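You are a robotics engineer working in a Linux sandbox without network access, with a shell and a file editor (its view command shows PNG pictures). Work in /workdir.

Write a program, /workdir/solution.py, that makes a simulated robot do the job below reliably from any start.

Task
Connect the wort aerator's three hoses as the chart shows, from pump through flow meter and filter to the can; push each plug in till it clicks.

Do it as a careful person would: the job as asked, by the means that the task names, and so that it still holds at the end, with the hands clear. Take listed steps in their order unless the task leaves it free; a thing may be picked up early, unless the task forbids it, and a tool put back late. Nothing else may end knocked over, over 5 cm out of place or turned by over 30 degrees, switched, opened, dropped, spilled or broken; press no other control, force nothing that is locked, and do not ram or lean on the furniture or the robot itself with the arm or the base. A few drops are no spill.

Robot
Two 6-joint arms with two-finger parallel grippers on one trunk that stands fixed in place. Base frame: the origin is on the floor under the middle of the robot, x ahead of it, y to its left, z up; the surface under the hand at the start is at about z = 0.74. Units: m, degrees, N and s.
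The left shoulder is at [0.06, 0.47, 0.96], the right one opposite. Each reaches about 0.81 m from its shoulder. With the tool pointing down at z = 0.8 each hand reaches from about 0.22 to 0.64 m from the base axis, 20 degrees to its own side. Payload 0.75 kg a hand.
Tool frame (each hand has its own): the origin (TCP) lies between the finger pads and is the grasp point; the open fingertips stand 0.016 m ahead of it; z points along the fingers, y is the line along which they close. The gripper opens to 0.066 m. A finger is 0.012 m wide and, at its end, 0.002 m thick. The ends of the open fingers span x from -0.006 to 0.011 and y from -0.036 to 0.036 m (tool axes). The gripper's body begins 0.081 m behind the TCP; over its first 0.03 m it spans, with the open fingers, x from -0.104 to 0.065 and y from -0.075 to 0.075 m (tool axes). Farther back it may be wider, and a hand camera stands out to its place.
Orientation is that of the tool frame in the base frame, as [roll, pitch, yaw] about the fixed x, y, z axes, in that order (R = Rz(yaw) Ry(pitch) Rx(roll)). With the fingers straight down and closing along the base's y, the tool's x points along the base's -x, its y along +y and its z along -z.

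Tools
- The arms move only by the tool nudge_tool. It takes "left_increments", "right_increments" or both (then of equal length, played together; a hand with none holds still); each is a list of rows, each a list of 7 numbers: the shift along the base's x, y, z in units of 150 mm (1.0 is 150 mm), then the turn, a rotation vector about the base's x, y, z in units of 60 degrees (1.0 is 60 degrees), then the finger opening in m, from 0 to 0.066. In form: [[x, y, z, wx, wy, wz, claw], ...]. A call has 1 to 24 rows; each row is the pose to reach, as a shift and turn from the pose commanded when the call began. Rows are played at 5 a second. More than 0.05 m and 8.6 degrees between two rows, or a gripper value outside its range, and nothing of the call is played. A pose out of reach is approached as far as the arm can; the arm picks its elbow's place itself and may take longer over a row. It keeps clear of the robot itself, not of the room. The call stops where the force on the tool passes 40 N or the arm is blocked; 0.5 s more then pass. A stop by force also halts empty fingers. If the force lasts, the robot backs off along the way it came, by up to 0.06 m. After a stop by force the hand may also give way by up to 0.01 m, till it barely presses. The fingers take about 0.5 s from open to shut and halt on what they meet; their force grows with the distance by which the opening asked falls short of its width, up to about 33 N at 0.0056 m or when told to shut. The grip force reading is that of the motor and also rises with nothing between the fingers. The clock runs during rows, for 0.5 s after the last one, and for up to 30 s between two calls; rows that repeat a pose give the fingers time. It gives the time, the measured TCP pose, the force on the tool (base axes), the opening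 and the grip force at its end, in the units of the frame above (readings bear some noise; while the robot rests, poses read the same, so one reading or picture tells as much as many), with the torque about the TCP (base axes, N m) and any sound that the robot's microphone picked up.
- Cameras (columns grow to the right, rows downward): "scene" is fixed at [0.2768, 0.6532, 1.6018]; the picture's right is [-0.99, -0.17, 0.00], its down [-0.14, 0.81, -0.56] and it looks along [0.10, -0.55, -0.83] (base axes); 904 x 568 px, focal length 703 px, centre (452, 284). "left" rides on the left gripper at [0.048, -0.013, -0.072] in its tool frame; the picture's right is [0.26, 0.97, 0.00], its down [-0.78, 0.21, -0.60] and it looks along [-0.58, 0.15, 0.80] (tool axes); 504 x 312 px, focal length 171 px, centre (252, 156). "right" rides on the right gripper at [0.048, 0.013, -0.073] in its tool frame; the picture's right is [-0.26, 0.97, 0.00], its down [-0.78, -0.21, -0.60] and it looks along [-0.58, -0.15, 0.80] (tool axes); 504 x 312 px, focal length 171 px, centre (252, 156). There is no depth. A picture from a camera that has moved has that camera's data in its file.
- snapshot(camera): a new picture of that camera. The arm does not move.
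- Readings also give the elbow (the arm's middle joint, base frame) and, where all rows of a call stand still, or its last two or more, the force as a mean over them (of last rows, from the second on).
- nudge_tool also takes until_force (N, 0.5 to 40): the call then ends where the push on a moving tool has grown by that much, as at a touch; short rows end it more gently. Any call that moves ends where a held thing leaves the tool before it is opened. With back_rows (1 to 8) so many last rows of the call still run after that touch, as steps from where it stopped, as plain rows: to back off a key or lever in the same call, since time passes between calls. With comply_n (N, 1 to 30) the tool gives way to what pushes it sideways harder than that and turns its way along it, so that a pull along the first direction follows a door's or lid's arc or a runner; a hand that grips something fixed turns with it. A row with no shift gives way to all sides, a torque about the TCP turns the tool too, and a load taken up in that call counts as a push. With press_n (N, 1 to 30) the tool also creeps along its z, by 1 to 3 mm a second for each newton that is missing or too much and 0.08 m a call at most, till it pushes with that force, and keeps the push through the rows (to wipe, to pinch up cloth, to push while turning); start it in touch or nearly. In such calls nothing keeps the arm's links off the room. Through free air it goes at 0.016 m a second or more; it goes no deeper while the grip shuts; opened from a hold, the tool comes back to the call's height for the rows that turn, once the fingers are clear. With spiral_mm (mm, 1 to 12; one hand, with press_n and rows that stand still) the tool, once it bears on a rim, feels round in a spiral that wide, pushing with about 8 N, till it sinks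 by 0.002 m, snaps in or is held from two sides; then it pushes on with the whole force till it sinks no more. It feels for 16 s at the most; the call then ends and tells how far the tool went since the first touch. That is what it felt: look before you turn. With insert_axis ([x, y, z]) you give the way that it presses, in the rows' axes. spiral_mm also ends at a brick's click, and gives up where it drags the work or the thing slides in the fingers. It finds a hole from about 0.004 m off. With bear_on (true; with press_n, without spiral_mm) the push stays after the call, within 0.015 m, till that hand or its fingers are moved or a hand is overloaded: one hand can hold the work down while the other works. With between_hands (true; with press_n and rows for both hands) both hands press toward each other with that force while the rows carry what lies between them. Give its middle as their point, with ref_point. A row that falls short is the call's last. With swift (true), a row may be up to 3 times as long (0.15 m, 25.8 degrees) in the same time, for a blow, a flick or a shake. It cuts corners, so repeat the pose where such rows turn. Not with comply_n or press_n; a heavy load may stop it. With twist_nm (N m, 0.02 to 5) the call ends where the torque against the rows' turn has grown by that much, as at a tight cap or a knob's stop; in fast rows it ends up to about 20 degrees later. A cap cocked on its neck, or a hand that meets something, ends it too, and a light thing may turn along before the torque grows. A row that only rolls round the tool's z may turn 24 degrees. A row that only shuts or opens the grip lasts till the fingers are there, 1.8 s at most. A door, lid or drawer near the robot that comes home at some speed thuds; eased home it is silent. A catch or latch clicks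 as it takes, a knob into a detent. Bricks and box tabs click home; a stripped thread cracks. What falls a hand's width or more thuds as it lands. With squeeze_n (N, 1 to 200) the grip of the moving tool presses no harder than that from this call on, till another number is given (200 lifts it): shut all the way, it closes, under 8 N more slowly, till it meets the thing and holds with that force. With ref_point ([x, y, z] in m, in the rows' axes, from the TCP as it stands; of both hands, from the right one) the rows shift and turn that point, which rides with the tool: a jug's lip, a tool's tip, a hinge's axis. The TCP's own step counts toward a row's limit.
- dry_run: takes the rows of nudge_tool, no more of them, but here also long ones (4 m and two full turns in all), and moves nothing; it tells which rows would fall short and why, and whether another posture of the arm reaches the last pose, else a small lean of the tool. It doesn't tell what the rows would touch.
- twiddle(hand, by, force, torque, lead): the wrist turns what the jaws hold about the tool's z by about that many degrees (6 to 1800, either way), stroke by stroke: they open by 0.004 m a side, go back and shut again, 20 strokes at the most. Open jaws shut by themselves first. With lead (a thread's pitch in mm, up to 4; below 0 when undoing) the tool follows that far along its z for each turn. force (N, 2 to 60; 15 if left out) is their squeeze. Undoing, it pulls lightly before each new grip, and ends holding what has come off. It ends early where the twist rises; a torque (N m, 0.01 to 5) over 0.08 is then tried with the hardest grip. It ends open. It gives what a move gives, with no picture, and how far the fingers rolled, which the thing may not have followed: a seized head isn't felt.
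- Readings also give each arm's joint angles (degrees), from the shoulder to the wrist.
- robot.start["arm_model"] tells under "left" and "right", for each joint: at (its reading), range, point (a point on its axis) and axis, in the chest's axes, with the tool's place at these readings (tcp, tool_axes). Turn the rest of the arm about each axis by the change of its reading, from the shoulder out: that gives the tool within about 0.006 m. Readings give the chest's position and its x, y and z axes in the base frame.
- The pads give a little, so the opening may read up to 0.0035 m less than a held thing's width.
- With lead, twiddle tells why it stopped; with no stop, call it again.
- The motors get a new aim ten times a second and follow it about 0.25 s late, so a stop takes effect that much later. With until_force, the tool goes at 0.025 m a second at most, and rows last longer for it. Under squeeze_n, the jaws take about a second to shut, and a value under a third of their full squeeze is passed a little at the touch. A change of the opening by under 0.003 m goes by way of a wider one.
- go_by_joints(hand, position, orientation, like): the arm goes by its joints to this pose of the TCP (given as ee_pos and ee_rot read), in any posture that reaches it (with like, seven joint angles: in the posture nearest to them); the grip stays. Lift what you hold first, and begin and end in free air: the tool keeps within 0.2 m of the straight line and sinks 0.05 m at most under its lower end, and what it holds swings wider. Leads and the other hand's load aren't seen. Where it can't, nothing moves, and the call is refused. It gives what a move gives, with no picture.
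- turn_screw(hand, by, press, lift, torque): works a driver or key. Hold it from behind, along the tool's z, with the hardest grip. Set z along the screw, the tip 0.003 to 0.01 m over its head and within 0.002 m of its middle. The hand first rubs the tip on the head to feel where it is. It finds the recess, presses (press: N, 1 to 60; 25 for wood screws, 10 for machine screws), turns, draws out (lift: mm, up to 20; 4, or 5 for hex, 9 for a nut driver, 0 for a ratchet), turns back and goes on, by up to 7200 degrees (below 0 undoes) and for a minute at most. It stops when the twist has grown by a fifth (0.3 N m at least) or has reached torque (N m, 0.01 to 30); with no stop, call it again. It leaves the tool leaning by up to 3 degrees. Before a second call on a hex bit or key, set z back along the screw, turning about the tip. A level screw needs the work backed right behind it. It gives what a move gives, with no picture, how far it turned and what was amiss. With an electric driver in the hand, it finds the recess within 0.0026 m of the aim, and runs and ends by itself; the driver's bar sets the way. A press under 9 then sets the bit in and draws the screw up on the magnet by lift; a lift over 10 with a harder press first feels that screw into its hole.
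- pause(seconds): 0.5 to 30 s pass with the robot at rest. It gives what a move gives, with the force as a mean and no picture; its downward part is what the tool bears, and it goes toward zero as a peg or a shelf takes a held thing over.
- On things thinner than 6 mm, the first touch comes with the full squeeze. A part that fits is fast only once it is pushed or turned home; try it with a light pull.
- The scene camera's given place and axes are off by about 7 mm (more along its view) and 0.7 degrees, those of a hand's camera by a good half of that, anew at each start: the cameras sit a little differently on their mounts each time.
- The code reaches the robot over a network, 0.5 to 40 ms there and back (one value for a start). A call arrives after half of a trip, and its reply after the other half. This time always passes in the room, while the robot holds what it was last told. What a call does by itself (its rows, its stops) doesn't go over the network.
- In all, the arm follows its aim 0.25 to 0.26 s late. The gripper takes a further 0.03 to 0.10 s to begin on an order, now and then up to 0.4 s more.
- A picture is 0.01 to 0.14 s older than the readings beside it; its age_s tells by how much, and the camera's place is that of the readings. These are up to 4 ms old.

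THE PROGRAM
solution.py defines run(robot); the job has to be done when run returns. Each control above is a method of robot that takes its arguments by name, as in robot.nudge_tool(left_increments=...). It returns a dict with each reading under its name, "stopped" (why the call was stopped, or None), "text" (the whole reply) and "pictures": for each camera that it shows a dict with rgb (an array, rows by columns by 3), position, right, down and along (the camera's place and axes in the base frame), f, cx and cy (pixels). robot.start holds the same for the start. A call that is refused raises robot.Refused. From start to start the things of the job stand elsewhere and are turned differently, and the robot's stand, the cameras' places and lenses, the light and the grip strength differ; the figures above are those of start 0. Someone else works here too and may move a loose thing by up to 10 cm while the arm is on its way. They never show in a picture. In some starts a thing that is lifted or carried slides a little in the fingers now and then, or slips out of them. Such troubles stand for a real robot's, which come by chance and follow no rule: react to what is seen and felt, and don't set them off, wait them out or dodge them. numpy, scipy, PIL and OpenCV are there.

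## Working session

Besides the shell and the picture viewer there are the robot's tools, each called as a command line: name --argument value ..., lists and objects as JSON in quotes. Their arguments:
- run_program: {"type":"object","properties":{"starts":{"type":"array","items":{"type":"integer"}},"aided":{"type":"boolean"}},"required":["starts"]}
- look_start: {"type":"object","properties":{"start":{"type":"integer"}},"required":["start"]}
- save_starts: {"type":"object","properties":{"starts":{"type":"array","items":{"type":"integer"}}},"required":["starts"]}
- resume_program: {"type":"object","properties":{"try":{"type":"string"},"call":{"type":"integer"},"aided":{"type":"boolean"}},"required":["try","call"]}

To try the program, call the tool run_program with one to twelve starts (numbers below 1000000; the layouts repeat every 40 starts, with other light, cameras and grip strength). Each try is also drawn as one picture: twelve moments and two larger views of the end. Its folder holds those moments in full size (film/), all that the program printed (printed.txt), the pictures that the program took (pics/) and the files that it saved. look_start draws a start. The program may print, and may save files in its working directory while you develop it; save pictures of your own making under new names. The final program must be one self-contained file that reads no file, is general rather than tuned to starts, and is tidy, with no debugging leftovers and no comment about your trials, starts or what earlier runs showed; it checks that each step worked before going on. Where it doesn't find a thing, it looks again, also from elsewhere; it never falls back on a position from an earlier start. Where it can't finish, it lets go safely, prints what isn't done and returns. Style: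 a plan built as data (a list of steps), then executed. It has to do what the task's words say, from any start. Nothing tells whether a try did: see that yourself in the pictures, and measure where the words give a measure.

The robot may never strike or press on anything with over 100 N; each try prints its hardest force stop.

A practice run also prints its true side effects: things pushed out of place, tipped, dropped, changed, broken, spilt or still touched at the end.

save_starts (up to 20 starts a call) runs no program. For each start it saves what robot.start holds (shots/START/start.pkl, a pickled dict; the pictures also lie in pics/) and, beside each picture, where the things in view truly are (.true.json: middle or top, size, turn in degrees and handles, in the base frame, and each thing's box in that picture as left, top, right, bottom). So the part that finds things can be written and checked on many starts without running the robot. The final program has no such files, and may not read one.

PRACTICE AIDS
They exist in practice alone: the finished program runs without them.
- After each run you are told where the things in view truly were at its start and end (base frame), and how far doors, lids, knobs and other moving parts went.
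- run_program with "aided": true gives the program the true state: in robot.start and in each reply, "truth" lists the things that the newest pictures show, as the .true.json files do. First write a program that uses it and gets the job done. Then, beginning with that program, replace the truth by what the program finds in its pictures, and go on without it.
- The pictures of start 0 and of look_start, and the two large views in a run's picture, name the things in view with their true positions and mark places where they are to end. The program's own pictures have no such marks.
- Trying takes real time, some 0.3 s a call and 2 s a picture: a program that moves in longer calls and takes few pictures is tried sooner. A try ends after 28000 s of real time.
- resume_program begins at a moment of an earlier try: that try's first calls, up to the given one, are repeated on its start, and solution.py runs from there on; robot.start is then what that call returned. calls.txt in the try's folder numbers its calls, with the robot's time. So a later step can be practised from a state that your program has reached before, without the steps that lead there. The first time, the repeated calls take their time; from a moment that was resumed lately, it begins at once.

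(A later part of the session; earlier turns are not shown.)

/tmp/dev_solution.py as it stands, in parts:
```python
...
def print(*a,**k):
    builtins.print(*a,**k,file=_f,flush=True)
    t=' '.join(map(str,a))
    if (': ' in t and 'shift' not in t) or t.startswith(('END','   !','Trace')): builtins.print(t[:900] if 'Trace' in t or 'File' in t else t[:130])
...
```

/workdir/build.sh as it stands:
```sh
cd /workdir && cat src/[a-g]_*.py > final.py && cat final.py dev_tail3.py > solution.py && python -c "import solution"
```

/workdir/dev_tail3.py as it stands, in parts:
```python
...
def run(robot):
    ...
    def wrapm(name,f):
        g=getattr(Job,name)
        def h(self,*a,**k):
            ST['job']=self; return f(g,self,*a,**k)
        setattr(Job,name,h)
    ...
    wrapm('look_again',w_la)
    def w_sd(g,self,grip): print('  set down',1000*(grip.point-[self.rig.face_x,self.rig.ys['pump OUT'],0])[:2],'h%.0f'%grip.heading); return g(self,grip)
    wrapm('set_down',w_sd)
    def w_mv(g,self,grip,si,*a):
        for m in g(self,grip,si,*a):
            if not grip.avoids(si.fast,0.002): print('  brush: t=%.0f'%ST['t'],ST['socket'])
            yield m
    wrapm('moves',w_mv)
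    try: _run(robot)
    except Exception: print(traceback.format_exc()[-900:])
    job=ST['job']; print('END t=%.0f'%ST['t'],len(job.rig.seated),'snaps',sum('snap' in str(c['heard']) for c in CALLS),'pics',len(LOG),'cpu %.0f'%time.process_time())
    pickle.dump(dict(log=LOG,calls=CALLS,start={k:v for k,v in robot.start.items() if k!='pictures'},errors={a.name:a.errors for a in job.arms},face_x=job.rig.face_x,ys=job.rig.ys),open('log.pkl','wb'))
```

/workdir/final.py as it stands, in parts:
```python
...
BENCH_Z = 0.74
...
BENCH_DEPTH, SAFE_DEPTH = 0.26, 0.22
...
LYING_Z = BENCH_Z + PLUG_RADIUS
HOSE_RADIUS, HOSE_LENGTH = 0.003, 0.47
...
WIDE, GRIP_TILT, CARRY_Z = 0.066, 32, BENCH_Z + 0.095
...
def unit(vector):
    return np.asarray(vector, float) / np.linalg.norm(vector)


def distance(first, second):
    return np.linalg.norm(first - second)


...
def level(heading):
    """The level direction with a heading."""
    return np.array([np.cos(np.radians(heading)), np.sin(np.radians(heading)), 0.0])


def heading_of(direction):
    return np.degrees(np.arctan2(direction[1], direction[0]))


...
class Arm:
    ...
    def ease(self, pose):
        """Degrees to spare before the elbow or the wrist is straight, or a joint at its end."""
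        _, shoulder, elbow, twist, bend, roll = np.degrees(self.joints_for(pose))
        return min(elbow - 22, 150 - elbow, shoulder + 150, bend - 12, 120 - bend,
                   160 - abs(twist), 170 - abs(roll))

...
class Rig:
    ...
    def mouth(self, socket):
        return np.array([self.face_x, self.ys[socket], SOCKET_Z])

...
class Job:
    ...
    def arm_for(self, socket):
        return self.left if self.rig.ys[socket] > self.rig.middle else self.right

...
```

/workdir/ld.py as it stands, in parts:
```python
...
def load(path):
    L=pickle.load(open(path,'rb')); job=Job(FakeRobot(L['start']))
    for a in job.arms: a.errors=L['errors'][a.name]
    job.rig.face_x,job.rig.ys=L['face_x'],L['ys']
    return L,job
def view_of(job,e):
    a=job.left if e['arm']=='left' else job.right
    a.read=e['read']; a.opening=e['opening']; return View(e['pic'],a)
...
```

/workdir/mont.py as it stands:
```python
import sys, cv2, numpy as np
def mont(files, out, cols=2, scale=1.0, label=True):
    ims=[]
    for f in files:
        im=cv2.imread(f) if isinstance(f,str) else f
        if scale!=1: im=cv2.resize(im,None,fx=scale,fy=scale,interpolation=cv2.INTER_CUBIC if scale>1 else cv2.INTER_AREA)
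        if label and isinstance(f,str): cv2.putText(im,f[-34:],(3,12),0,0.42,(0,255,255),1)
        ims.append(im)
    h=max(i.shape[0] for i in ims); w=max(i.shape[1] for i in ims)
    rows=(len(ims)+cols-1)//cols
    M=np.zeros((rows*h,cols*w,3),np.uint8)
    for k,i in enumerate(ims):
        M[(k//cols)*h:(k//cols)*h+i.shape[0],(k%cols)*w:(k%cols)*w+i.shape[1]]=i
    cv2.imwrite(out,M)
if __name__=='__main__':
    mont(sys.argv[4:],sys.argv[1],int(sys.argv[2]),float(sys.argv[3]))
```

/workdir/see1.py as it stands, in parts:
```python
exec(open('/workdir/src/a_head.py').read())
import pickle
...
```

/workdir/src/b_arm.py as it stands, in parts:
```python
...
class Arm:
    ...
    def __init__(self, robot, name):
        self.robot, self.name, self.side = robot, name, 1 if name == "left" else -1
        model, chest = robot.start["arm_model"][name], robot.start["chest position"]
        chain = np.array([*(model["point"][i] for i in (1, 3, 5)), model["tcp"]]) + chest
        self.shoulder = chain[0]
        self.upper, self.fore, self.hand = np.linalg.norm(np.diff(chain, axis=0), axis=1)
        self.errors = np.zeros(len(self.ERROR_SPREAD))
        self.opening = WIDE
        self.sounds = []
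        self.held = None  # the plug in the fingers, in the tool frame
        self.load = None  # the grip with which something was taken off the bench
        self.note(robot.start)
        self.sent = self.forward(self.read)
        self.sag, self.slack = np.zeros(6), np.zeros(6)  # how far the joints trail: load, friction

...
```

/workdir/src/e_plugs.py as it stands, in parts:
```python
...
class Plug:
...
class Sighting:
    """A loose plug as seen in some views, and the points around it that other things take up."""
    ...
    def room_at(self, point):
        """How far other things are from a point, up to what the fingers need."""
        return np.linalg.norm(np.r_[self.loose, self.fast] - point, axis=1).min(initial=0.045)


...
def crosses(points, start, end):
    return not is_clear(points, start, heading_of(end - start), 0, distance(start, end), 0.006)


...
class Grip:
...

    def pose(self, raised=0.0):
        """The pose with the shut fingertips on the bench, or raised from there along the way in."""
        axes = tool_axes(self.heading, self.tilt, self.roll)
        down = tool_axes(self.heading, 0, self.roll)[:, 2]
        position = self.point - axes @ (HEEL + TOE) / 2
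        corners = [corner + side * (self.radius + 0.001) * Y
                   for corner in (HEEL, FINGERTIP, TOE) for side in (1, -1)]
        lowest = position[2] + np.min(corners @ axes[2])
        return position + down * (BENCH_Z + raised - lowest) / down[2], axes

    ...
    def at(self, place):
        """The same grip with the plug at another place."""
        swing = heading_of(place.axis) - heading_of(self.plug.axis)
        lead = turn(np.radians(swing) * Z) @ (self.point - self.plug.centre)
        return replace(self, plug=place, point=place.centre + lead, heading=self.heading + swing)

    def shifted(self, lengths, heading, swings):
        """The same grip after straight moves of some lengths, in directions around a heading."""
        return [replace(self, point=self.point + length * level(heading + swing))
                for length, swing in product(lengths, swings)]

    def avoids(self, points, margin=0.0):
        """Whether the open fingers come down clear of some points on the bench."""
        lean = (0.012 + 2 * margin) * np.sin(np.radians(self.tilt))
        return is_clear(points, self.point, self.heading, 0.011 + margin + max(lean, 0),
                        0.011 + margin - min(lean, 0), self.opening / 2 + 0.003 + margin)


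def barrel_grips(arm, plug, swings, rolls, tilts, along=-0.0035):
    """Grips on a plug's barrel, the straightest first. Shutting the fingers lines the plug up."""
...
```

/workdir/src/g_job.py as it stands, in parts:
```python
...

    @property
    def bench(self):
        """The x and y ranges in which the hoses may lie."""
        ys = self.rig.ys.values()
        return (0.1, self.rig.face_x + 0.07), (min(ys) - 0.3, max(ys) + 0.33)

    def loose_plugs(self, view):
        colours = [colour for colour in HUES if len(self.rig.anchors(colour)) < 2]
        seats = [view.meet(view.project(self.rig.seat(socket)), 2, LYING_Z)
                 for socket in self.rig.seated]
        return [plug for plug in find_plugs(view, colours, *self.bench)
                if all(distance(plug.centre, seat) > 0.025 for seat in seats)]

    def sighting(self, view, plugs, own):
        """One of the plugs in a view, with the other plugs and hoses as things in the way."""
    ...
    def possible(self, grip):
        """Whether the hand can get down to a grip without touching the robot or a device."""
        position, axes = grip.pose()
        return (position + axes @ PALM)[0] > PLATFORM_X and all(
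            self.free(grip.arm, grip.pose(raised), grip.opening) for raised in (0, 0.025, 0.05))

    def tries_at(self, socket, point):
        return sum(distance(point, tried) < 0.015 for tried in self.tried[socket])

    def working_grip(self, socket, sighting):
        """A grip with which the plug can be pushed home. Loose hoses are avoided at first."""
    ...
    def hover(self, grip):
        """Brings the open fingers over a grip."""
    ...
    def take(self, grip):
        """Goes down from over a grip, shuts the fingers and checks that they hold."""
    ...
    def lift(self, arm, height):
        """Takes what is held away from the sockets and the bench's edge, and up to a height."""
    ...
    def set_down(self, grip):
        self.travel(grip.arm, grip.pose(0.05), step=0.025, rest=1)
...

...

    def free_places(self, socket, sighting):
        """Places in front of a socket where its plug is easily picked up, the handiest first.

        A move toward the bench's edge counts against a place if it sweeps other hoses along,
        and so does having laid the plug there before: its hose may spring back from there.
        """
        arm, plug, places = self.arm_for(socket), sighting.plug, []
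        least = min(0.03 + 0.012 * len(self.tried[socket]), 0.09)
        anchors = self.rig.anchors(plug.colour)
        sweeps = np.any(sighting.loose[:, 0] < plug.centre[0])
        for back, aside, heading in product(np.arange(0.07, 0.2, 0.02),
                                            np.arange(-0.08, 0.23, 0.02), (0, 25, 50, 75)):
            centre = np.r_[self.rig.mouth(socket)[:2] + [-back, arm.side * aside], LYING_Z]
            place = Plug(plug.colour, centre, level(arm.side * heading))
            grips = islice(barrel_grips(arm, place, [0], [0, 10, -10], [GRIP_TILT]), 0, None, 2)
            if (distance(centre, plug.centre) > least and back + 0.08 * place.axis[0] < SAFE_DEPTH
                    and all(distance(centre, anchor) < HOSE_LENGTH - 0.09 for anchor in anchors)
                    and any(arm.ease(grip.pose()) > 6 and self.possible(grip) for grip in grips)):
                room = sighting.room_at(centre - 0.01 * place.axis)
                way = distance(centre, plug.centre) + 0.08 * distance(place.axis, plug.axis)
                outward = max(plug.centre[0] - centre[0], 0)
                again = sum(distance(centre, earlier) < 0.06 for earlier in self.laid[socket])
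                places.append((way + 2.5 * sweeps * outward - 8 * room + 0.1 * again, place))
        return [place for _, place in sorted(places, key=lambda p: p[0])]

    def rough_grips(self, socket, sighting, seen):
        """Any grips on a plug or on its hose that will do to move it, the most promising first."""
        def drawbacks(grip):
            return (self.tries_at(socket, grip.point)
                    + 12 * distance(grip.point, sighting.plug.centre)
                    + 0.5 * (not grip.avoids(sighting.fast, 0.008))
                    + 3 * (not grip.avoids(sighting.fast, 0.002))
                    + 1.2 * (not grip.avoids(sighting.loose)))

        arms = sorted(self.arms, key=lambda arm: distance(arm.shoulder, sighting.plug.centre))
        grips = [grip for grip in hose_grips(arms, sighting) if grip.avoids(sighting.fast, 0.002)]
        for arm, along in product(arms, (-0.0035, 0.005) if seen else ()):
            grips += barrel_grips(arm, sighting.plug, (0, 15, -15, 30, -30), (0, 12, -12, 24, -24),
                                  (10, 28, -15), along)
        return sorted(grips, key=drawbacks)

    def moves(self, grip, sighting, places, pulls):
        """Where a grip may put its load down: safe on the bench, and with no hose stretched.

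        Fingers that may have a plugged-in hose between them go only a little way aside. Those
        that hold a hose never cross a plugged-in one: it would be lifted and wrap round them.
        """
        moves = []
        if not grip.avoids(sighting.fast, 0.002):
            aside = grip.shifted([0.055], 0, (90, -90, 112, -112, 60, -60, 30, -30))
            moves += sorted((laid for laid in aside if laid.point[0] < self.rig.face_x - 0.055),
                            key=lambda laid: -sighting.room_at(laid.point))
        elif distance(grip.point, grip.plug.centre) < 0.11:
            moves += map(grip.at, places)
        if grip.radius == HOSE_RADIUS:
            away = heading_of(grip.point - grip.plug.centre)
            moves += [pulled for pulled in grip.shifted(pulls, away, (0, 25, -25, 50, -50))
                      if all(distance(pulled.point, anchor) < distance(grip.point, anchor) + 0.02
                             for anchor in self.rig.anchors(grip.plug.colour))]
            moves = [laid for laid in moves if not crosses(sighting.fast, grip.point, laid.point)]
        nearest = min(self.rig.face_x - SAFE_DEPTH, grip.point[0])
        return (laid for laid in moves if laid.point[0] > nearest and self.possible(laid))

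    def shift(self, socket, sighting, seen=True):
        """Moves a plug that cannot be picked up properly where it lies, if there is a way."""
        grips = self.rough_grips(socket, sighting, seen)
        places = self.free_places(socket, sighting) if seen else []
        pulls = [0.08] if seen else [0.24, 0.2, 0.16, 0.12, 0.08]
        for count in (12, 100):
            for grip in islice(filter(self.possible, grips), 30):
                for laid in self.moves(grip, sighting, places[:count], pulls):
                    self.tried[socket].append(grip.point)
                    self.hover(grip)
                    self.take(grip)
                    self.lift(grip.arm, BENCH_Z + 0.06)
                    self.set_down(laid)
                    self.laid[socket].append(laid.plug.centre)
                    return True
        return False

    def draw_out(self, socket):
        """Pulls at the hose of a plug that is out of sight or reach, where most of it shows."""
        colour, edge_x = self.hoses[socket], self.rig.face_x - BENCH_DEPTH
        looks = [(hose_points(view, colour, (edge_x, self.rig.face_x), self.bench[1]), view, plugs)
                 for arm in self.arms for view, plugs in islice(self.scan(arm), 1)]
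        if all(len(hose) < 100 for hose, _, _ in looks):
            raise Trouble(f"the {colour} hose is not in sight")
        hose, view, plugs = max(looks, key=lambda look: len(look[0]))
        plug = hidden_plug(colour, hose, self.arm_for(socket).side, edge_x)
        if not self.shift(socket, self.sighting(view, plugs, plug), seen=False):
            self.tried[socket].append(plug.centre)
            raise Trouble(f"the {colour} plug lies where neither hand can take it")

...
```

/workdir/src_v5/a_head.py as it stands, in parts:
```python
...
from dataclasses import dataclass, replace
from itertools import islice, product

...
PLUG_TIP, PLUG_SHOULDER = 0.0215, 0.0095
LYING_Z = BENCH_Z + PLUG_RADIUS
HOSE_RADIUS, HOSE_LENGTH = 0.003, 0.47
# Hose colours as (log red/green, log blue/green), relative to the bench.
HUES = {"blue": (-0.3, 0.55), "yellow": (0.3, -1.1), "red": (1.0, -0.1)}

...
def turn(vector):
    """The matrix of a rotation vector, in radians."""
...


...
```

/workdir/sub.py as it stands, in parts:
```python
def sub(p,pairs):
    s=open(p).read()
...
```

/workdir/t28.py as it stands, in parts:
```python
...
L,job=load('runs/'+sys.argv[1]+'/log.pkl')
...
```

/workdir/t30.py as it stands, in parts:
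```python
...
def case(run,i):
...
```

```bash
cd /workdir && cat > t36.py <<'EOF'
from t30 import *
def case2(run,i):
    c=case(run,i)
    if not c: return None
    job,s,si=c; L=pickle.load(open('runs/'+run+'/log.pkl','rb')); e=L['log'][i+1]
    if e['arm']!=L['log'][i]['arm'] and not e['tag']:
        v=view_of(job,e); now=job.sighting(v,job.loose_plugs(v),si.plug)
        si=Sighting(si.views+now.views,si.plug,np.r_[si.loose,now.loose],np.r_[si.fast,now.fast])
    return job,s,si
if __name__=='__main__':
  run=sys.argv[1]
  for i in map(int,sys.argv[2:]):
    c=case2(run,i)
    if not c: print(run,i,'none'); continue
    job,s,si=c; o=np.array([job.rig.face_x,job.rig.ys['pump OUT'],0])
    f=lambda p:np.round(1000*(p-o)[:2]).astype(int).tolist()
    t=time.time(); g=job.rough_grips(s,si,True); t1=time.time(); p=list(filter(job.possible,g)); t2=time.time(); pl=job.free_places(s,si)
    print(i,s,f(si.plug.centre),round(heading_of(si.plug.axis)),'room %.0f'%(1000*si.room_at(si.plug.centre)),'grips',len(g),len(p),'places',len(pl),'t %.1f %.1f %.1f'%(t1-t,t2-t1,time.time()-t2), 'working',job.working_grip(s,si) is not None)
    seen=set()
    for n,x in enumerate(p):
        key=(x.arm.name,x.radius,tuple(f(x.point)),x.avoids(si.fast,0.002))
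        if key in seen: continue
        m=list(islice(job.moves(x,si,pl[:100],[0.08]),3))
        if m: seen.add(key); print('   ',n,key,round(x.heading),x.tilt,x.roll,[f(k.point) for k in m])
        if len(seen)>5: break
EOF
python t36.py 053_start191 37 39 43 45 48; python t28.py 053_start191 -12 -6
```

```text
37 can AIR [-127, -397] -88 room 4 grips 768 402 places 118 t 0.7 3.2 0.9 working False
    3 ('left', 0.003, (-126, -337), True) -107 10 0 [[-160, -265], [-187, -285]]
    8 ('right', 0.003, (-126, -337), True) -87 10 0 [[-187, -285]]
    79 ('right', 0.008, (-127, -394), False) -88 10 0 [[-148, -445], [-127, -449], [-127, -339]]
    164 ('left', 0.008, (-127, -394), False) -88 10 0 [[-127, -339], [-99, -346], [-148, -343]]
    240 ('right', 0.008, (-127, -402), False) -88 10 0 [[-127, -457], [-147, -453], [-99, -450]]
    330 ('left', 0.008, (-127, -402), False) -88 10 0 [[-127, -347], [-99, -355], [-147, -351]]
39 can AIR [-161, -326] -82 room 13 grips 1930 746 places 118 t 0.8 5.3 1.2 working False
    165 ('left', 0.003, (-211, -154), True) -69 -15 0 [[-167, -88]]
    202 ('left', 0.003, (-215, -135), True) -65 -15 0 [[-171, -69]]
    262 ('left', 0.003, (-214, -115), True) -121 28 0 [[-168, -50]]
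    298 ('left', 0.003, (-207, -96), True) -125 28 0 [[-158, -34]]
    382 ('right', 0.008, (-161, -322), False) -82 10 0 [[-182, -373], [-113, -350], [-161, -377]]
    452 ('left', 0.008, (-161, -322), False) -82 10 0 [[-182, -373], [-113, -350], [-161, -267]]
43 can AIR [-168, -251] -70 room 16 grips 2196 724 places 118 t 1.2 4.2 0.8 working False
    0 ('left', 0.003, (-203, -158), True) -67 10 0 [[-164, -88]]
    44 ('left', 0.003, (-211, -140), True) -71 -15 0 [[-172, -70]]
    107 ('left', 0.003, (-216, -120), True) -60 -15 0 [[-175, -51]]
    402 ('left', 0.008, (-170, -248), False) -70 10 0 [[-122, -220], [-142, -295], [-142, -200]]
    518 ('right', 0.008, (-170, -248), False) -70 -15 0 [[-142, -295], [-170, -303], [-190, -197]]
    560 ('left', 0.008, (-167, -256), False) -70 10 0 [[-119, -228], [-139, -303], [-139, -208]]
45 can AIR [-172, -185] -79 room 4 grips 2224 742 places 118 t 0.9 4.7 0.9 working False
    484 ('left', 0.008, (-173, -181), False) -79 10 0 [[-193, -130], [-125, -209], [-173, -236]]
    596 ('right', 0.008, (-173, -181), False) -79 -15 12 [[-125, -209], [-173, -236], [-145, -229]]
    610 ('left', 0.008, (-171, -189), False) -79 10 0 [[-192, -138], [-123, -217], [-171, -244]]
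    724 ('right', 0.008, (-171, -189), False) -94 -15 0 [[-123, -217], [-171, -244], [-143, -237]]
48 can AIR [-172, -185] -79 room 4 grips 600 258 places 118 t 0.1 1.5 0.8 working False
    0 ('left', 0.008, (-173, -181), False) -79 10 0 [[-194, -130], [-125, -209], [-173, -236]]
    112 ('right', 0.008, (-173, -181), False) -79 -15 12 [[-125, -209], [-173, -236], [-145, -229]]
    126 ('left', 0.008, (-171, -190), False) -79 10 0 [[-192, -139], [-124, -217], [-171, -245]]
    240 ('right', 0.008, (-171, -190), False) -94 -15 0 [[-124, -217], [-171, -245], [-144, -237]]
```

```bash
cd /workdir && python - <<'EOF'
from ld import *
L=pickle.load(open('runs/053_start191/log.pkl','rb'))
np.set_printoptions(precision=1,suppress=True)
for c in L['calls']:
    if 330<c['t']<353: print(c['t'],c['arm'],np.array(c['F']),'w %.1f'%(1000*c['w']),1000*c['pose'][0],1000*(c['sent'][0]),np.degrees(c['read']),c['stopped'])
EOF
tail -5 runs/053_start191/printed.txt; grep -n "40 N" -r runs/05*/dev.txt runs/04[6-9]*/dev.txt
```

```text
331.6 left [-5.4  1.6  1.5] w 30.3 [337.1 457.4 847.2] [ 218.5  273.9 1065. ] [ -24.1  -69.3  120.    34.9   57.4 -136.4] None
333.0 left [-0.1 -1.1  3.6] w 30.3 [339.6 457.8 807.4] [340.1 453.2 839.5] [ -24.   -61.9  120.5   38.4   51.2 -142.6] None
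334.9 left [ 1.7 -1.2  3.1] w 30.3 [337.2 458.1 780.4] [338.8 453.1 799.2] [ -23.4  -57.6  121.3   40.3   46.1 -146.5] None
335.8 left [-4.9  1.2  2.8] w 30.3 [340.3 457.9 778.9] [336.7 453.5 771.2] [ -23.4  -57.2  120.9   40.9   45.8 -147.2] None
336.8 left [ 4.  -1.7 -5.9] w 30.3 [338.4 458.8 780.9] [343.2 451.7 771.2] [ -23.4  -57.7  121.3   40.8   46.  -146.7] None
338.3 left [-9.2  0.7 16.7] w 29.5 [337.2 460.4 759.8] [338.4 453.7 776.7] [ -23.3  -53.3  120.9   43.2   43.7 -150.6] None
344.4 left [-6.2 -0.3 15.6] w 26.8 [338.  460.4 760. ] [340.2 452.  749.3] [ -23.4  -53.2  120.8   43.3   43.9 -150.6] None
345.8 left [-4.  -2.5 17. ] w 15.2 [338.3 460.3 760. ] [340.2 452.  749.3] [ -23.4  -53.2  120.8   43.4   43.8 -150.5] None
346.5 left [ 0.5 -0.8  1.5] w 20.3 [338.6 459.6 760.3] [340.2 452.  749.3] [ -23.5  -53.2  120.6   43.3   44.  -150.4] stopped in row 1 (left hand): the force on the tool passed its limit at 40 N (the readings are from after the stop); the commanded pose is now the measured one
347.8 left [-0.5 -0.9 -0.9] w 19.0 [338.8 459.6 760.4] [336.4 453.5 756.3] [ -23.6  -53.2  120.6   43.3   44.  -150.3] None
349.4 left [ 0.9 -1.1 -0.4] w 14.4 [338.7 459.6 760.4] [336.4 453.5 756.3] [ -23.6  -53.2  120.7   43.3   44.  -150.3] None
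350.9 left [-0.4  0.2 -5.8] w 14.4 [344.2 458.6 831.2] [336.4 453.5 756.3] [ -22.9  -66.3  119.6   35.8   54.  -138.5] None
plug into can AIR: the yellow plug lies where neither hand can take it
  draw out: t=787
plug into can AIR: the yellow plug lies where neither hand can take it
Not done: plug into can AIR; check pump OUT again; check meter IN again; check meter OUT again; check filter IN again; check filte
END t=792 5 snaps 5 pics 99 cpu 154
runs/053_start191/dev.txt:37:   ! 346.5 left None stopped in row 1 (left hand): force at 40 N o19
runs/048_start203/dev.txt:40:   ! 367.6 left None stopped in row 2 (left hand): force at 40 N o42
runs/048_start203/dev.txt:43:plug into filter IN: the left arm stopped: stopped in row 2 (left hand): the force on the tool passed its limit at 40 N (the readings are from after the stop); the commanded pose is now the measured one
runs/049_start150/dev.txt:25:   ! 248.8 right None stopped in row 4 (right hand): force at 40 N o0
runs/049_start151/dev.txt:49:   ! 392.9 right None stopped in row 5 (right hand): force at 40 N o66
runs/049_start151/dev.txt:50:plug into can AIR: the right arm stopped: stopped in row 5 (right hand): the force on the tool passed its limit at 40 N (the readings are from after the stop); the commanded pose is now the measured one
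runs/049_start151/dev.txt:51:   ! 394.3 right None stopped in row 5 (right hand): force at 40 N o66
runs/049_start151/dev.txt:52:plug into can AIR: the right arm stopped: stopped in row 5 (right hand): the force on the tool passed its limit at 40 N (the readings are from after the stop); the commanded pose is now the measured one
```

```bash
cd /workdir && cp -r src src_v6 && cat > ed.py <<'EOF'
from sub import sub
sub('src/e_plugs.py',[(('    def shifted(self','    def avoids'),'''    def shifted(self, lengths, heading, swings):
        """The same grip after straight moves around a heading, with the plug trailing along."""
        lead = distance(self.point, self.plug.centre)
        for length, swing in product(lengths, swings):
            point = self.point + length * level(heading + swing)
            centre = point + lead * unit(self.plug.centre - point)
            yield replace(self, point=point, plug=replace(self.plug, centre=centre))

''')])
sub('src/g_job.py',[
(('    def free_places','    def rough_grips'),'''    def free_places(self, socket, sighting):
        """Places where the arm for a socket easily picks its plug up, the handiest first.

        A move toward the bench's edge counts against a place if it sweeps other hoses along,
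        and so does having laid the plug there before: its hose may spring back from there.
        Places far toward the other arm are for handing the plug over.
        """
        arm, plug, places = self.arm_for(socket), sighting.plug, []
        least = min(0.03 + 0.012 * len(self.tried[socket]), 0.09)
        anchors = self.rig.anchors(plug.colour)
        sweeps = np.any(sighting.loose[:, 0] < plug.centre[0])
        for back, aside, heading in product(np.arange(0.07, 0.2, 0.02),
                                            np.arange(-0.34, 0.23, 0.02), (0, 25, 50, 75)):
            centre = np.r_[self.rig.mouth(socket)[:2] + [-back, arm.side * aside], LYING_Z]
            place = Plug(plug.colour, centre, level(arm.side * heading))
            grips = islice(barrel_grips(arm, place, [0], [0, 10, -10], [GRIP_TILT]), 0, None, 2)
            if (distance(centre, plug.centre) > least and back + 0.08 * place.axis[0] < SAFE_DEPTH
                    and all(distance(centre, anchor) < HOSE_LENGTH - 0.09 for anchor in anchors)
                    and any(arm.ease(grip.pose()) > 6 and self.possible(grip) for grip in grips)):
                room = sighting.room_at(centre - 0.01 * place.axis)
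                way = distance(centre, plug.centre) + 0.08 * distance(place.axis, plug.axis)
                outward = max(plug.centre[0] - centre[0], 0)
                again = sum(distance(centre, earlier) < 0.06 for earlier in self.laid[socket])
                places.append((way + 2.5 * sweeps * outward - 8 * room + 0.1 * again
                               + 0.2 * (aside < -0.09), place))
        return [place for _, place in sorted(places, key=lambda p: p[0])]

'''),
("        return sorted(grips, key=drawbacks)\n","        return sorted(filter(self.possible, grips), key=drawbacks)\n"),
(('    def moves(','    def draw_out'),'''    def moves(self, grip, sighting, places, pulls):
        """Where a grip may put its load down: safe on the bench, and with no hose stretched.

        Fingers that may have a plugged-in hose between them go only a little way aside. Those
        that hold a hose never cross a plugged-in one: it would be lifted and wrap round them.
        """
        lead, moves, nudges = grip.point - grip.plug.centre, [], []
        if not grip.avoids(sighting.fast, 0.002):
            nudges += grip.shifted([0.055], 0, (90, -90, 112, -112, 60, -60, 30, -30))
        elif np.linalg.norm(lead) < 0.11:
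            moves += map(grip.at, places)
        if grip.radius == HOSE_RADIUS:
            moves += [pulled for pulled in grip.shifted(pulls, heading_of(lead), (0, 25, -25, 50, -50))
                      if all(distance(pulled.point, anchor) < distance(grip.point, anchor) + 0.02
                             for anchor in self.rig.anchors(grip.plug.colour))]
            if np.linalg.norm(lead) < 0.07:
                nudges += grip.shifted([0.045], heading_of(-lead), [0])
        moves += [laid for laid in nudges if laid.plug.centre[0] < self.rig.face_x - 0.055]
        nearest = min(self.rig.face_x - SAFE_DEPTH, grip.point[0])
        return (laid for laid in moves if laid.point[0] > nearest
                and (grip.radius > HOSE_RADIUS or not crosses(sighting.fast, grip.point, laid.point)))

    def best_move(self, socket, sighting, seen):
        """A grip and where to put it down. If need be, less room for the plug has to do."""
        grips = self.rough_grips(socket, sighting, seen)
        places = self.free_places(socket, sighting) if seen else []
        pulls = [0.08, 0.12, 0.05] if seen else [0.24, 0.2, 0.16, 0.12, 0.08]
        for some, handy, room in ((grips[:30], places[:12], 0.028), (grips[:30], places, 0.028),
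                                  (grips[:30], places, 0.02), (grips, places, 0.028),
                                  (grips, places, 0)):
            for grip in some:
                for laid in self.moves(grip, sighting, handy, pulls):
                    if sighting.room_at(laid.plug.centre) >= room and self.possible(laid):
                        return grip, laid
        return None, None

    def shift(self, socket, sighting, seen=True):
        """Moves a plug that cannot be picked up properly where it lies, if there is a way."""
        grip, laid = self.best_move(socket, sighting, seen)
        if grip:
            self.tried[socket].append(grip.point)
            self.hover(grip)
            self.take(grip)
            self.lift(grip.arm, BENCH_Z + 0.06)
            self.set_down(laid)
            self.laid[socket].append(laid.plug.centre)
        return bool(grip)

''')])
EOF
python ed.py && cat > t37.py <<'EOF'
# all logged shift states: old choice (from dev.txt) against the present one
from t36 import *
import multiprocessing as mp
def states(run):
    L=pickle.load(open('runs/'+run+'/log.pkl','rb')); log=L['log']; out=[]
    for i,e in enumerate(log[:-1]):
        n=log[i+1]
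        if i>=16 and e['socket'] and not e['tag'] and not n['tag'] and n['arm']!=e['arm'] and n['socket']==e['socket']: out.append(i)
    return out
def work(a):
    run,i=a
    c=case2(run,i)
    if not c: return None
    job,s,si=c
    if job.arm_for(s) is not si.views[0].arm and len(sys.argv)<4 and 0: return None
    o=np.array([job.rig.face_x,job.rig.ys['pump OUT'],0]); f=lambda p:np.round(1000*(p-o)[:2]).astype(int).tolist()
    if job.working_grip(s,si): return None
    t=time.process_time(); g,l=job.best_move(s,si,True)
    r='%s %d %s %s h%d room %d:'%(run,i,s,f(si.plug.centre),heading_of(si.plug.axis),1000*si.room_at(si.plug.centre))
    if g: r+=' %s r%d %s%s -> %s plug %s room %d'%(g.arm.name,1000*g.radius,f(g.point),'' if g.avoids(si.fast,0.002) else ' BRUSH',f(l.point),f(l.plug.centre),1000*si.room_at(l.plug.centre))
    return r+' (%.0fs)'%(time.process_time()-t)
if __name__=='__main__':
    runs=[d[5:] for p in sys.argv[1:] for d in sorted(glob.glob('runs/'+p))]
    jobs=[(r,i) for r in runs for i in states(r)[:14]]
    with mp.Pool(mp.cpu_count()) as P:
        for r in P.imap(work,jobs):
            if r: print(r)
EOF
nproc; export OMP_NUM_THREADS=1 OPENBLAS_NUM_THREADS=1; time python t37.py '053_*'; grep -h -A4 "shift:" runs/053_start1[56]*/dev.txt | grep -v "gentle\|zs"|cut -c1-70
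```

```text
2
053_start150 18 meter IN [-110, -436] h-78 room 9: right r8 [-110, -433] -> [-73, -368] plug [-70, -370] room 45 (14s)
053_start150 19 meter IN [-110, -439] h-76 room 4: right r8 [-110, -436] -> [-73, -368] plug [-70, -370] room 45 (14s)
053_start150 21 meter IN [5, -348] h-29 room 45: left r8 [2, -346] -> [-73, -348] plug [-70, -350] room 45 (8s)
053_start150 24 meter IN [8, -373] h-41 room 45: right r8 [5, -371] -> [-73, -348] plug [-70, -350] room 45 (6s)
053_start151 36 can AIR [-142, -374] h-30 room 4: right r8 [-145, -372] BRUSH -> [-145, -317] plug [-145, -321] room 33 (5s)
053_start151 37 can AIR [-141, -376] h-27 room 4: right r8 [-144, -375] BRUSH -> [-144, -320] plug [-143, -323] room 33 (5s)
053_start155 21 meter IN [-11, -404] h-67 room 41: right r3 [-25, -367] -> [-139, -271] plug [-130, -310] room 43 (11s)
053_start155 34 filter OUT [-93, -11] h69 room 11: left r8 [-94, -14] BRUSH -> [-94, 41] plug [-94, 37] room 29 (5s)
053_start155 35 filter OUT [-189, -508] h-87 room 45: right r8 [-189, -504] -> [-74, -235] plug [-70, -235] room 45 (8s)
053_start156 29 filter IN [-91, -42] h63 room 10: left r3 [-108, -78] -> [-80, -104] plug [-70, -65] room 39 (9s)
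053_start156 30 filter IN [-91, -40] h62 room 8: left r3 [-109, -76] -> [-100, -164] plug [-90, -125] room 43 (10s)
053_start165 26 filter IN [-248, -33] h88 room 45: left r8 [-248, -37] -> [-111, -109] plug [-110, -105] room 41 (4s)
053_start191 27 filter IN [-156, 27] h109 room 23: left r8 [-155, 23] -> [-71, -68] plug [-70, -65] room 39 (7s)
053_start191 28 filter IN [-127, -372] h-83 room 14: right r8 [-127, -377] -> [-65, -223] plug [-70, -225] room 45 (8s)
053_start191 37 can AIR [-127, -397] h-88 room 4: left r3 [-126, -337] -> [-160, -265] plug [-145, -323] room 30 (5s)
053_start191 38 can AIR [-125, -403] h-86 room 5: right r3 [-126, -343] -> [-163, -312] plug [-110, -340] room 22 (7s)
053_start191 39 can AIR [-161, -326] h-82 room 13: right r3 [-165, -286] -> [-160, -331] plug [-163, -299] room 32 (6s)
053_start191 41 can AIR [-159, -330] h-81 room 13: right r3 [-164, -291] -> [-158, -335] plug [-162, -304] room 32 (6s)
053_start191 43 can AIR [-168, -251] h-70 room 15: left r3 [-203, -158] -> [-217, -385] plug [-190, -480] room 45 (8s)
053_start191 44 can AIR [-167, -256] h-70 room 16: left r3 [-201, -163] -> [-218, -305] plug [-190, -400] room 45 (10s)
053_start191 45 can AIR [-172, -185] h-78 room 4: left r3 [-185, -86] -> [-209, -213] plug [-110, -220] room 39 (10s)
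053_start191 47 can AIR [-170, -191] h-79 room 5: left r3 [-184, -92] -> [-210, -216] plug [-110, -220] room 39 (9s)
053_start191 49 can AIR [-172, -185] h-77 room 4: left r3 [-185, -86] -> [-209, -211] plug [-110, -220] room 39 (9s)
053_start191 51 can AIR [-170, -191] h-78 room 6: left r3 [-185, -92] -> [-210, -214] plug [-110, -220] room 38 (7s)
053_start191 53 can AIR [-172, -185] h-77 room 4: left r3 [-185, -86] -> [-209, -211] plug [-110, -220] room 39 (10s)
053_start191 55 can AIR [-170, -191] h-79 room 6: left r3 [-184, -92] -> [-210, -215] plug [-110, -220] room 38 (10s)
  shift: t=129 meter IN [-109.5 -436.3] h-78 True
  take t=153 right r8 [-110.2 -432.9] h-78 t10 r0 o30 off [1.2 0.3 2.8
plug into meter IN: the right fingers shut on 4.6 mm
  shift: t=172 meter IN [   5.4 -348.1] h-30 True
   ! 202.2 left None stopped in row 2 (left hand): the held thing left
--
  shift: t=231 meter IN [   7.8 -373.3] h-42 True
  take t=252 right r8 [   5.2 -371. ] h-42 t28 r24 o23 off [ 0.  -1.4 
  set down [ -73.2 -348.2] h-25
--
  shift: t=342 can AIR [-141.8 -373.9] h-30 True
  brush: t=342 can AIR
  take t=363 right r8 [-144.8 -372.1] h-30 t10 r0 o30 off [-2.9 -1.   
--
  shift: t=137 meter IN [ -11.5 -402.2] h-67 True
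--
  shift: t=337 filter OUT [-93.2 -10.9] h70 True
  brush: t=337 filter OUT
  take t=357 left r8 [-94.4 -14.2] h70 t10 r0 o30 off [-3.1  0.5 -0.6]
--
  shift: t=275 filter IN [-91.  -42.2] h64 True
  take t=296 left r3 [-108.3  -78.3] h44 t10 r0 o24 off [-2.1  1.7 -0.
  set down [ -80.  -103.8] h55
--
  shift: t=230 filter IN [-247.8  -33.3] h89 True
real	2m5.707s
user	4m0.587s
sys	0m4.420s
```

```bash
cd /workdir && cat > ed.py <<'EOF'
from sub import sub
sub('src/e_plugs.py',[(('    def shifted(self','    def avoids'),'''    def shifted(self, lengths, heading, swings):
        """The same grip after straight moves around a heading. On a long lead the plug trails."""
        for length, swing in product(lengths, swings):
            point = self.point + length * level(heading + swing)
            ahead = self.plug.centre - (point if self.lead > STIFF_LEAD else self.point)
            centre = point + self.lead * unit(ahead)
            yield replace(self, point=point, plug=replace(self.plug, centre=centre))

'''),
('''    def pose(self, raised=0.0):
''','''    @property
    def lead(self):
        return distance(self.point, self.plug.centre)

    def pose(self, raised=0.0):
'''),
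('''        lead = turn(np.radians(swing) * Z) @ (self.point - self.plug.centre)
        return replace(self, plug=place, point=place.centre + lead, heading=self.heading + swing)
''','''        point = place.centre + turn(np.radians(swing) * Z) @ (self.point - self.plug.centre)
        return replace(self, plug=place, point=point, heading=self.heading + swing)
''')])
sub('src/a_head.py',[("HOSE_RADIUS, HOSE_LENGTH = 0.003, 0.47\n","HOSE_RADIUS, HOSE_LENGTH = 0.003, 0.47\nSTIFF_LEAD = 0.07  # held this close to it, a hose steers its plug\n")])
sub('src/g_job.py',[
('''            return (self.tries_at(socket, grip.point)
                    + 12 * distance(grip.point, sighting.plug.centre)
''','''            return (self.tries_at(socket, grip.point) + 12 * grip.lead
'''),
(('    def moves(','    def best_move'),'''    def barrel_moves(self, grip, sighting, places):
        """Fingers that may have a plugged-in hose between them go only a little way aside."""
        if grip.avoids(sighting.fast, 0.002):
            return map(grip.at, places)
        return (laid for laid in grip.shifted([0.055], 0, (90, -90, 112, -112, 60, -60, 30, -30))
                if laid.point[0] < self.rig.face_x - 0.055)

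    def hose_moves(self, grip, sighting, places, pulls):
        """Carries a plug by its hose; one that is under a plugged-in hose is pushed or pulled out.

        The fingers never cross a plugged-in hose: it would be lifted and wrap round them.
        """
        plug, ahead = grip.plug, heading_of(grip.plug.centre - grip.point)
        if crosses(sighting.fast, grip.point, plug.centre + PLUG_SHOULDER * plug.axis):
            moves = grip.shifted([0.045] if grip.lead < STIFF_LEAD else [], ahead, (0, 15, -15))
        else:
            moves = map(grip.at, places if grip.lead < 0.11 else [])
        pulled = (laid for laid in grip.shifted(pulls, ahead + 180, (0, 25, -25, 50, -50))
                  if all(distance(laid.point, anchor) < max(distance(grip.point, anchor) + 0.02,
                                                            HOSE_LENGTH - 0.09 - 1.3 * grip.lead)
                         for anchor in self.rig.anchors(plug.colour)))
        return (laid for laid in chain(moves, pulled)
                if not crosses(sighting.fast, grip.point, laid.point))

'''),
('''                for laid in self.moves(grip, sighting, handy, pulls):
                    if sighting.room_at(laid.plug.centre) >= room and self.possible(laid):
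''','''                nearest = min(self.rig.face_x - SAFE_DEPTH, grip.point[0])
                for laid in (self.hose_moves(grip, sighting, handy, pulls)
                             if grip.radius == HOSE_RADIUS
                             else self.barrel_moves(grip, sighting, handy)):
                    if (laid.point[0] > nearest and sighting.room_at(laid.plug.centre) >= room
                            and self.possible(laid)):
''')])
sub('src/a_head.py',[("from itertools import islice, product","from itertools import chain, islice, product")])
sub('src/b_arm.py',[("        chain = np.array([*(model","        points = np.array([*(model"),("self.shoulder = chain[0]","self.shoulder = points[0]"),("np.diff(chain, axis=0)","np.diff(points, axis=0)")])
sub('dev_tail3.py',[(("    def w_mv(","    try: _run"),'''    def w_mv(g,self,s,si,seen):
        grip,laid=g(self,s,si,seen)
        if grip: print('  plan',1000*(laid.plug.centre-[self.rig.face_x,self.rig.ys['pump OUT'],0])[:2],'room %.0f'%(1000*si.room_at(laid.plug.centre)))
        if grip and not grip.avoids(si.fast,0.002): print('  brush: t=%.0f'%ST['t'],ST['socket'])
        return grip,laid
    wrapm('best_move',w_mv)
''')])
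EOF
python ed.py && export OMP_NUM_THREADS=1 OPENBLAS_NUM_THREADS=1; time python t37.py '053_start191' 053_start15[156] '049_start*' 048_start83 048_start203 | cut -c5-
```

```text
start191 27 filter IN [-156, 27] h109 room 23: left r8 [-155, 23] -> [-91, -88] plug [-90, -85] room 41 (8s)
start191 28 filter IN [-127, -372] h-83 room 14: right r8 [-127, -377] -> [-65, -225] plug [-70, -225] room 45 (10s)
start191 37 can AIR [-127, -397] h-88 room 4: right r8 [-127, -394] BRUSH -> [-127, -449] plug [-127, -452] room 45 (7s)
start191 38 can AIR [-125, -403] h-86 room 5: right r8 [-125, -399] BRUSH -> [-125, -454] plug [-125, -458] room 45 (7s)
start191 39 can AIR [-161, -326] h-82 room 13: right r3 [-165, -286] -> [-155, -309] plug [-130, -340] room 23 (12s)
start191 41 can AIR [-159, -330] h-81 room 13: right r3 [-164, -291] -> [-175, -269] plug [-150, -300] room 27 (15s)
start191 43 can AIR [-168, -251] h-70 room 15: left r8 [-170, -248] BRUSH -> [-122, -220] plug [-121, -223] room 29 (8s)
start191 44 can AIR [-167, -256] h-70 room 16: left r8 [-168, -252] BRUSH -> [-120, -225] plug [-119, -228] room 29 (7s)
start191 45 can AIR [-172, -185] h-78 room 4: left r3 [-184, -106] -> [-202, 13] plug [-190, -66] room 42 (7s)
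start191 47 can AIR [-170, -191] h-79 room 5: left r3 [-184, -92] -> [-195, -13] plug [-182, -112] room 21 (6s)
start191 49 can AIR [-172, -185] h-77 room 4: left r3 [-184, -106] -> [-201, 13] plug [-190, -66] room 41 (8s)
start191 51 can AIR [-170, -191] h-78 room 6: left r3 [-185, -92] -> [-196, -13] plug [-182, -112] room 22 (8s)
start191 53 can AIR [-172, -185] h-77 room 4: left r3 [-184, -106] -> [-202, 12] plug [-190, -67] room 41 (8s)
start191 55 can AIR [-170, -191] h-79 room 6: left r3 [-184, -92] -> [-195, -13] plug [-181, -112] room 21 (8s)
start151 36 can AIR [-142, -374] h-30 room 4: right r8 [-145, -372] BRUSH -> [-145, -317] plug [-143, -320] room 34 (5s)
start151 37 can AIR [-141, -376] h-27 room 4: right r8 [-144, -375] BRUSH -> [-144, -320] plug [-141, -321] room 32 (4s)
start155 21 meter IN [-11, -404] h-67 room 41: right r3 [-25, -367] -> [-139, -271] plug [-130, -310] room 43 (7s)
start155 34 filter OUT [-93, -11] h69 room 11: left r8 [-94, -14] BRUSH -> [-94, 41] plug [-93, 44] room 36 (3s)
start155 35 filter OUT [-189, -508] h-87 room 45: right r8 [-189, -504] -> [-74, -235] plug [-70, -235] room 45 (5s)
start156 29 filter IN [-91, -42] h63 room 10: left r3 [-108, -78] -> [-143, -150] plug [-126, -114] room 34 (6s)
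start156 30 filter IN [-91, -40] h62 room 8: left r3 [-109, -76] -> [-144, -147] plug [-126, -112] room 31 (6s)
start149 26 filter IN [-75, -33] h65 room 11: left r3 [-91, -69] -> [-80, -124] plug [-70, -85] room 45 (6s)
start149 27 filter IN [-74, -29] h63 room 11: left r3 [-91, -65] -> [-79, -184] plug [-70, -145] room 34 (6s)
start150 18 meter IN [-109, -436] h-77 room 10: right r8 [-109, -432] -> [-73, -369] plug [-70, -370] room 45 (9s)
start150 19 meter IN [-110, -438] h-76 room 8: right r8 [-110, -435] -> [-74, -310] plug [-70, -310] room 45 (10s)
start151 27 filter IN [-156, 25] h107 room 23: left r8 [-155, 21] -> [-71, -68] plug [-70, -65] room 40 (7s)
start151 28 filter IN [-127, -372] h-85 room 15: right r8 [-126, -377] -> [-65, -225] plug [-70, -225] room 45 (8s)
start151 37 can AIR [-122, -400] h-89 room 4: right r8 [-122, -396] BRUSH -> [-122, -451] plug [-122, -455] room 44 (5s)
start151 38 can AIR [-121, -406] h-87 room 6: right r8 [-121, -402] BRUSH -> [-121, -347] plug [-121, -351] room 32 (6s)
start166 21 meter IN [6, -402] h-67 room 45: right r3 [-8, -365] -> [-26, -318] plug [-12, -355] room 45 (4s)
start166 22 meter IN [5, -404] h-68 room 45: right r3 [-9, -367] -> [-26, -320] plug [-12, -357] room 45 (3s)
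start166 31 filter IN [-102, 3] h98 room 10: left r3 [-94, -76] -> [-85, -156] plug [-94, -77] room 32 (5s)
start188 34 filter OUT [-93, 11] h62 room 26: left r8 [-95, 8] -> [-132, 2] plug [-130, 5] room 45 (3s)
start188 35 filter OUT [-60, -467] h-58 room 2: right r3 [-80, -433] -> [-146, -388] plug [-126, -422] room 41 (3s)
start193 32 filter IN [-56, 23] h84 room 20: left r8 [-55, 28] -> [-69, -60] plug [-70, -65] room 43 (6s)
start193 33 filter IN [-55, 27] h78 room 31: left r8 [-55, 24] -> [-72, -168] plug [-70, -165] room 45 (5s)
start203 28 filter IN [-59, 13] h50 room 15: left r8 [-62, 10] BRUSH -> [-82, 61] plug [-79, 62] room 45 (4s)
start203 30 filter IN [-93, 32] h72 room 19: left r8 [-91, 36] -> [-89, -80] plug [-90, -85] room 45 (4s)
start203 32 filter IN [-40, -3] h60 room 9: left r3 [-59, -39] -> [-97, -109] plug [-78, -74] room 44 (7s)
start203 33 filter IN [-39, -1] h59 room 7: left r3 [-58, -36] -> [-97, -106] plug [-78, -71] room 45 (7s)
start211 18 meter IN [-150, -459] h-95 room 14: right r3 [-138, -361] -> [-132, -273] plug [-110, -369] room 29 (10s)
start211 19 meter IN [-149, -464] h-94 room 12: right r3 [-137, -366] -> [-191, -251] plug [-130, -329] room 37 (9s)
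start211 24 meter OUT [-75, -345] h-63 room 10: right r8 [-77, -342] BRUSH -> [-77, -397] plug [-75, -400] room 45 (5s)
start211 25 meter OUT [-74, -349] h-64 room 12: right r3 [-127, -241] -> [-129, -121] plug [-101, -238] room 39 (5s)
start211 34 filter OUT [-168, -69] h96 room 24: left r8 [-168, -73] -> [-191, -38] plug [-190, -35] room 45 (5s)
start211 35 filter OUT [-102, -578] h-78 room 45: right r8 [-103, -575] -> [-74, -235] plug [-70, -235] room 45 (6s)
start243 29 filter IN [-60, 12] h48 room 4: left r8 [-62, 10] BRUSH -> [-62, 65] plug [-59, 67] room 43 (2s)
start83 29 filter IN [-59, 12] h51 room 4: left r8 [-61, 9] BRUSH -> [-61, -46] plug [-59, -43] room 39 (2s)
start83 31 filter IN [-45, -6] h54 room 6: left r3 [-92, -71] -> [-107, -150] plug [-75, -76] room 34 (5s)
start83 32 filter IN [-45, -5] h53 room 4: left r3 [-103, -87] -> [-118, -165] plug [-77, -74] room 35 (5s)
start83 33 filter IN [-39, -20] h61 room 12: left r3 [-57, -55] -> [-95, -116] plug [-70, -85] room 45 (7s)
start83 34 filter IN [-40, -17] h62 room 9: left r3 [-57, -53] -> [-91, -126] plug [-74, -90] room 38 (6s)
start83 30 filter IN [-58, 11] h48 room 28: left r8 [-60, 9] BRUSH -> [-81, 60] plug [-77, 61] room 45 (3s)
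start83 31 filter IN [-58, 13] h51 room 4: left r8 [-60, 10] BRUSH -> [-60, -45] plug [-58, -42] room 45 (3s)
start83 32 filter IN [-96, 35] h72 room 24: left r8 [-94, 39] -> [-89, -80] plug [-90, -85] room 45 (3s)
start83 35 filter IN [-93, 28] h78 room 6: left r3 [-114, -69] -> [-64, -132] plug [-82, -34] room 32 (3s)
start83 37 filter IN [-42, -14] h43 room 20: left r3 [-71, -42] -> [-95, -96] plug [-70, -65] room 45 (3s)
start83 38 filter IN [-42, -12] h44 room 18: left r3 [-71, -39] -> [-96, -115] plug [-70, -85] room 45 (3s)
start83 39 filter IN [-53, -14] h46 room 18: left r3 [-80, -43] -> [-95, -116] plug [-70, -85] room 45 (4s)
start83 40 filter IN [-52, -12] h46 room 9: left r3 [-80, -41] -> [-96, -116] plug [-70, -85] room 45 (4s)
start83 41 filter IN [-66, -3] h52 room 7: left r8 [-68, -5] BRUSH -> [-68, -60] plug [-66, -58] room 42 (4s)
start83 43 filter IN [-48, -14] h50 room 12: left r3 [-72, -45] -> [-94, -117] plug [-70, -85] room 45 (6s)
start83 44 filter IN [-47, -11] h52 room 6: left r3 [-83, -59] -> [-99, -137] plug [-63, -89] room 39 (6s)
start203 28 filter IN [-54, 13] h48 room 15: left r8 [-56, 10] BRUSH -> [-77, 61] plug [-73, 62] room 45 (6s)
start203 30 filter IN [-97, 27] h69 room 18: left r8 [-96, 32] -> [-69, -100] plug [-70, -105] room 45 (5s)
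start203 32 filter IN [-5, -22] h58 room 21: left r8 [-6, -24] -> [-72, -68] plug [-70, -65] room 45 (7s)
start203 33 filter IN [-5, -20] h57 room 19: left r8 [-7, -23] -> [-72, -68] plug [-70, -65] room 45 (5s)
start203 34 filter IN [-4, -21] h57 room 21: left r8 [-6, -24] -> [-72, -68] plug [-70, -65] room 45 (4s)
start203 35 filter IN [-5, -19] h57 room 20: left r8 [-7, -22] -> [-72, -128] plug [-70, -125] room 41 (4s)
real	4m8.944s
user	7m57.118s
sys	0m9.145s
```

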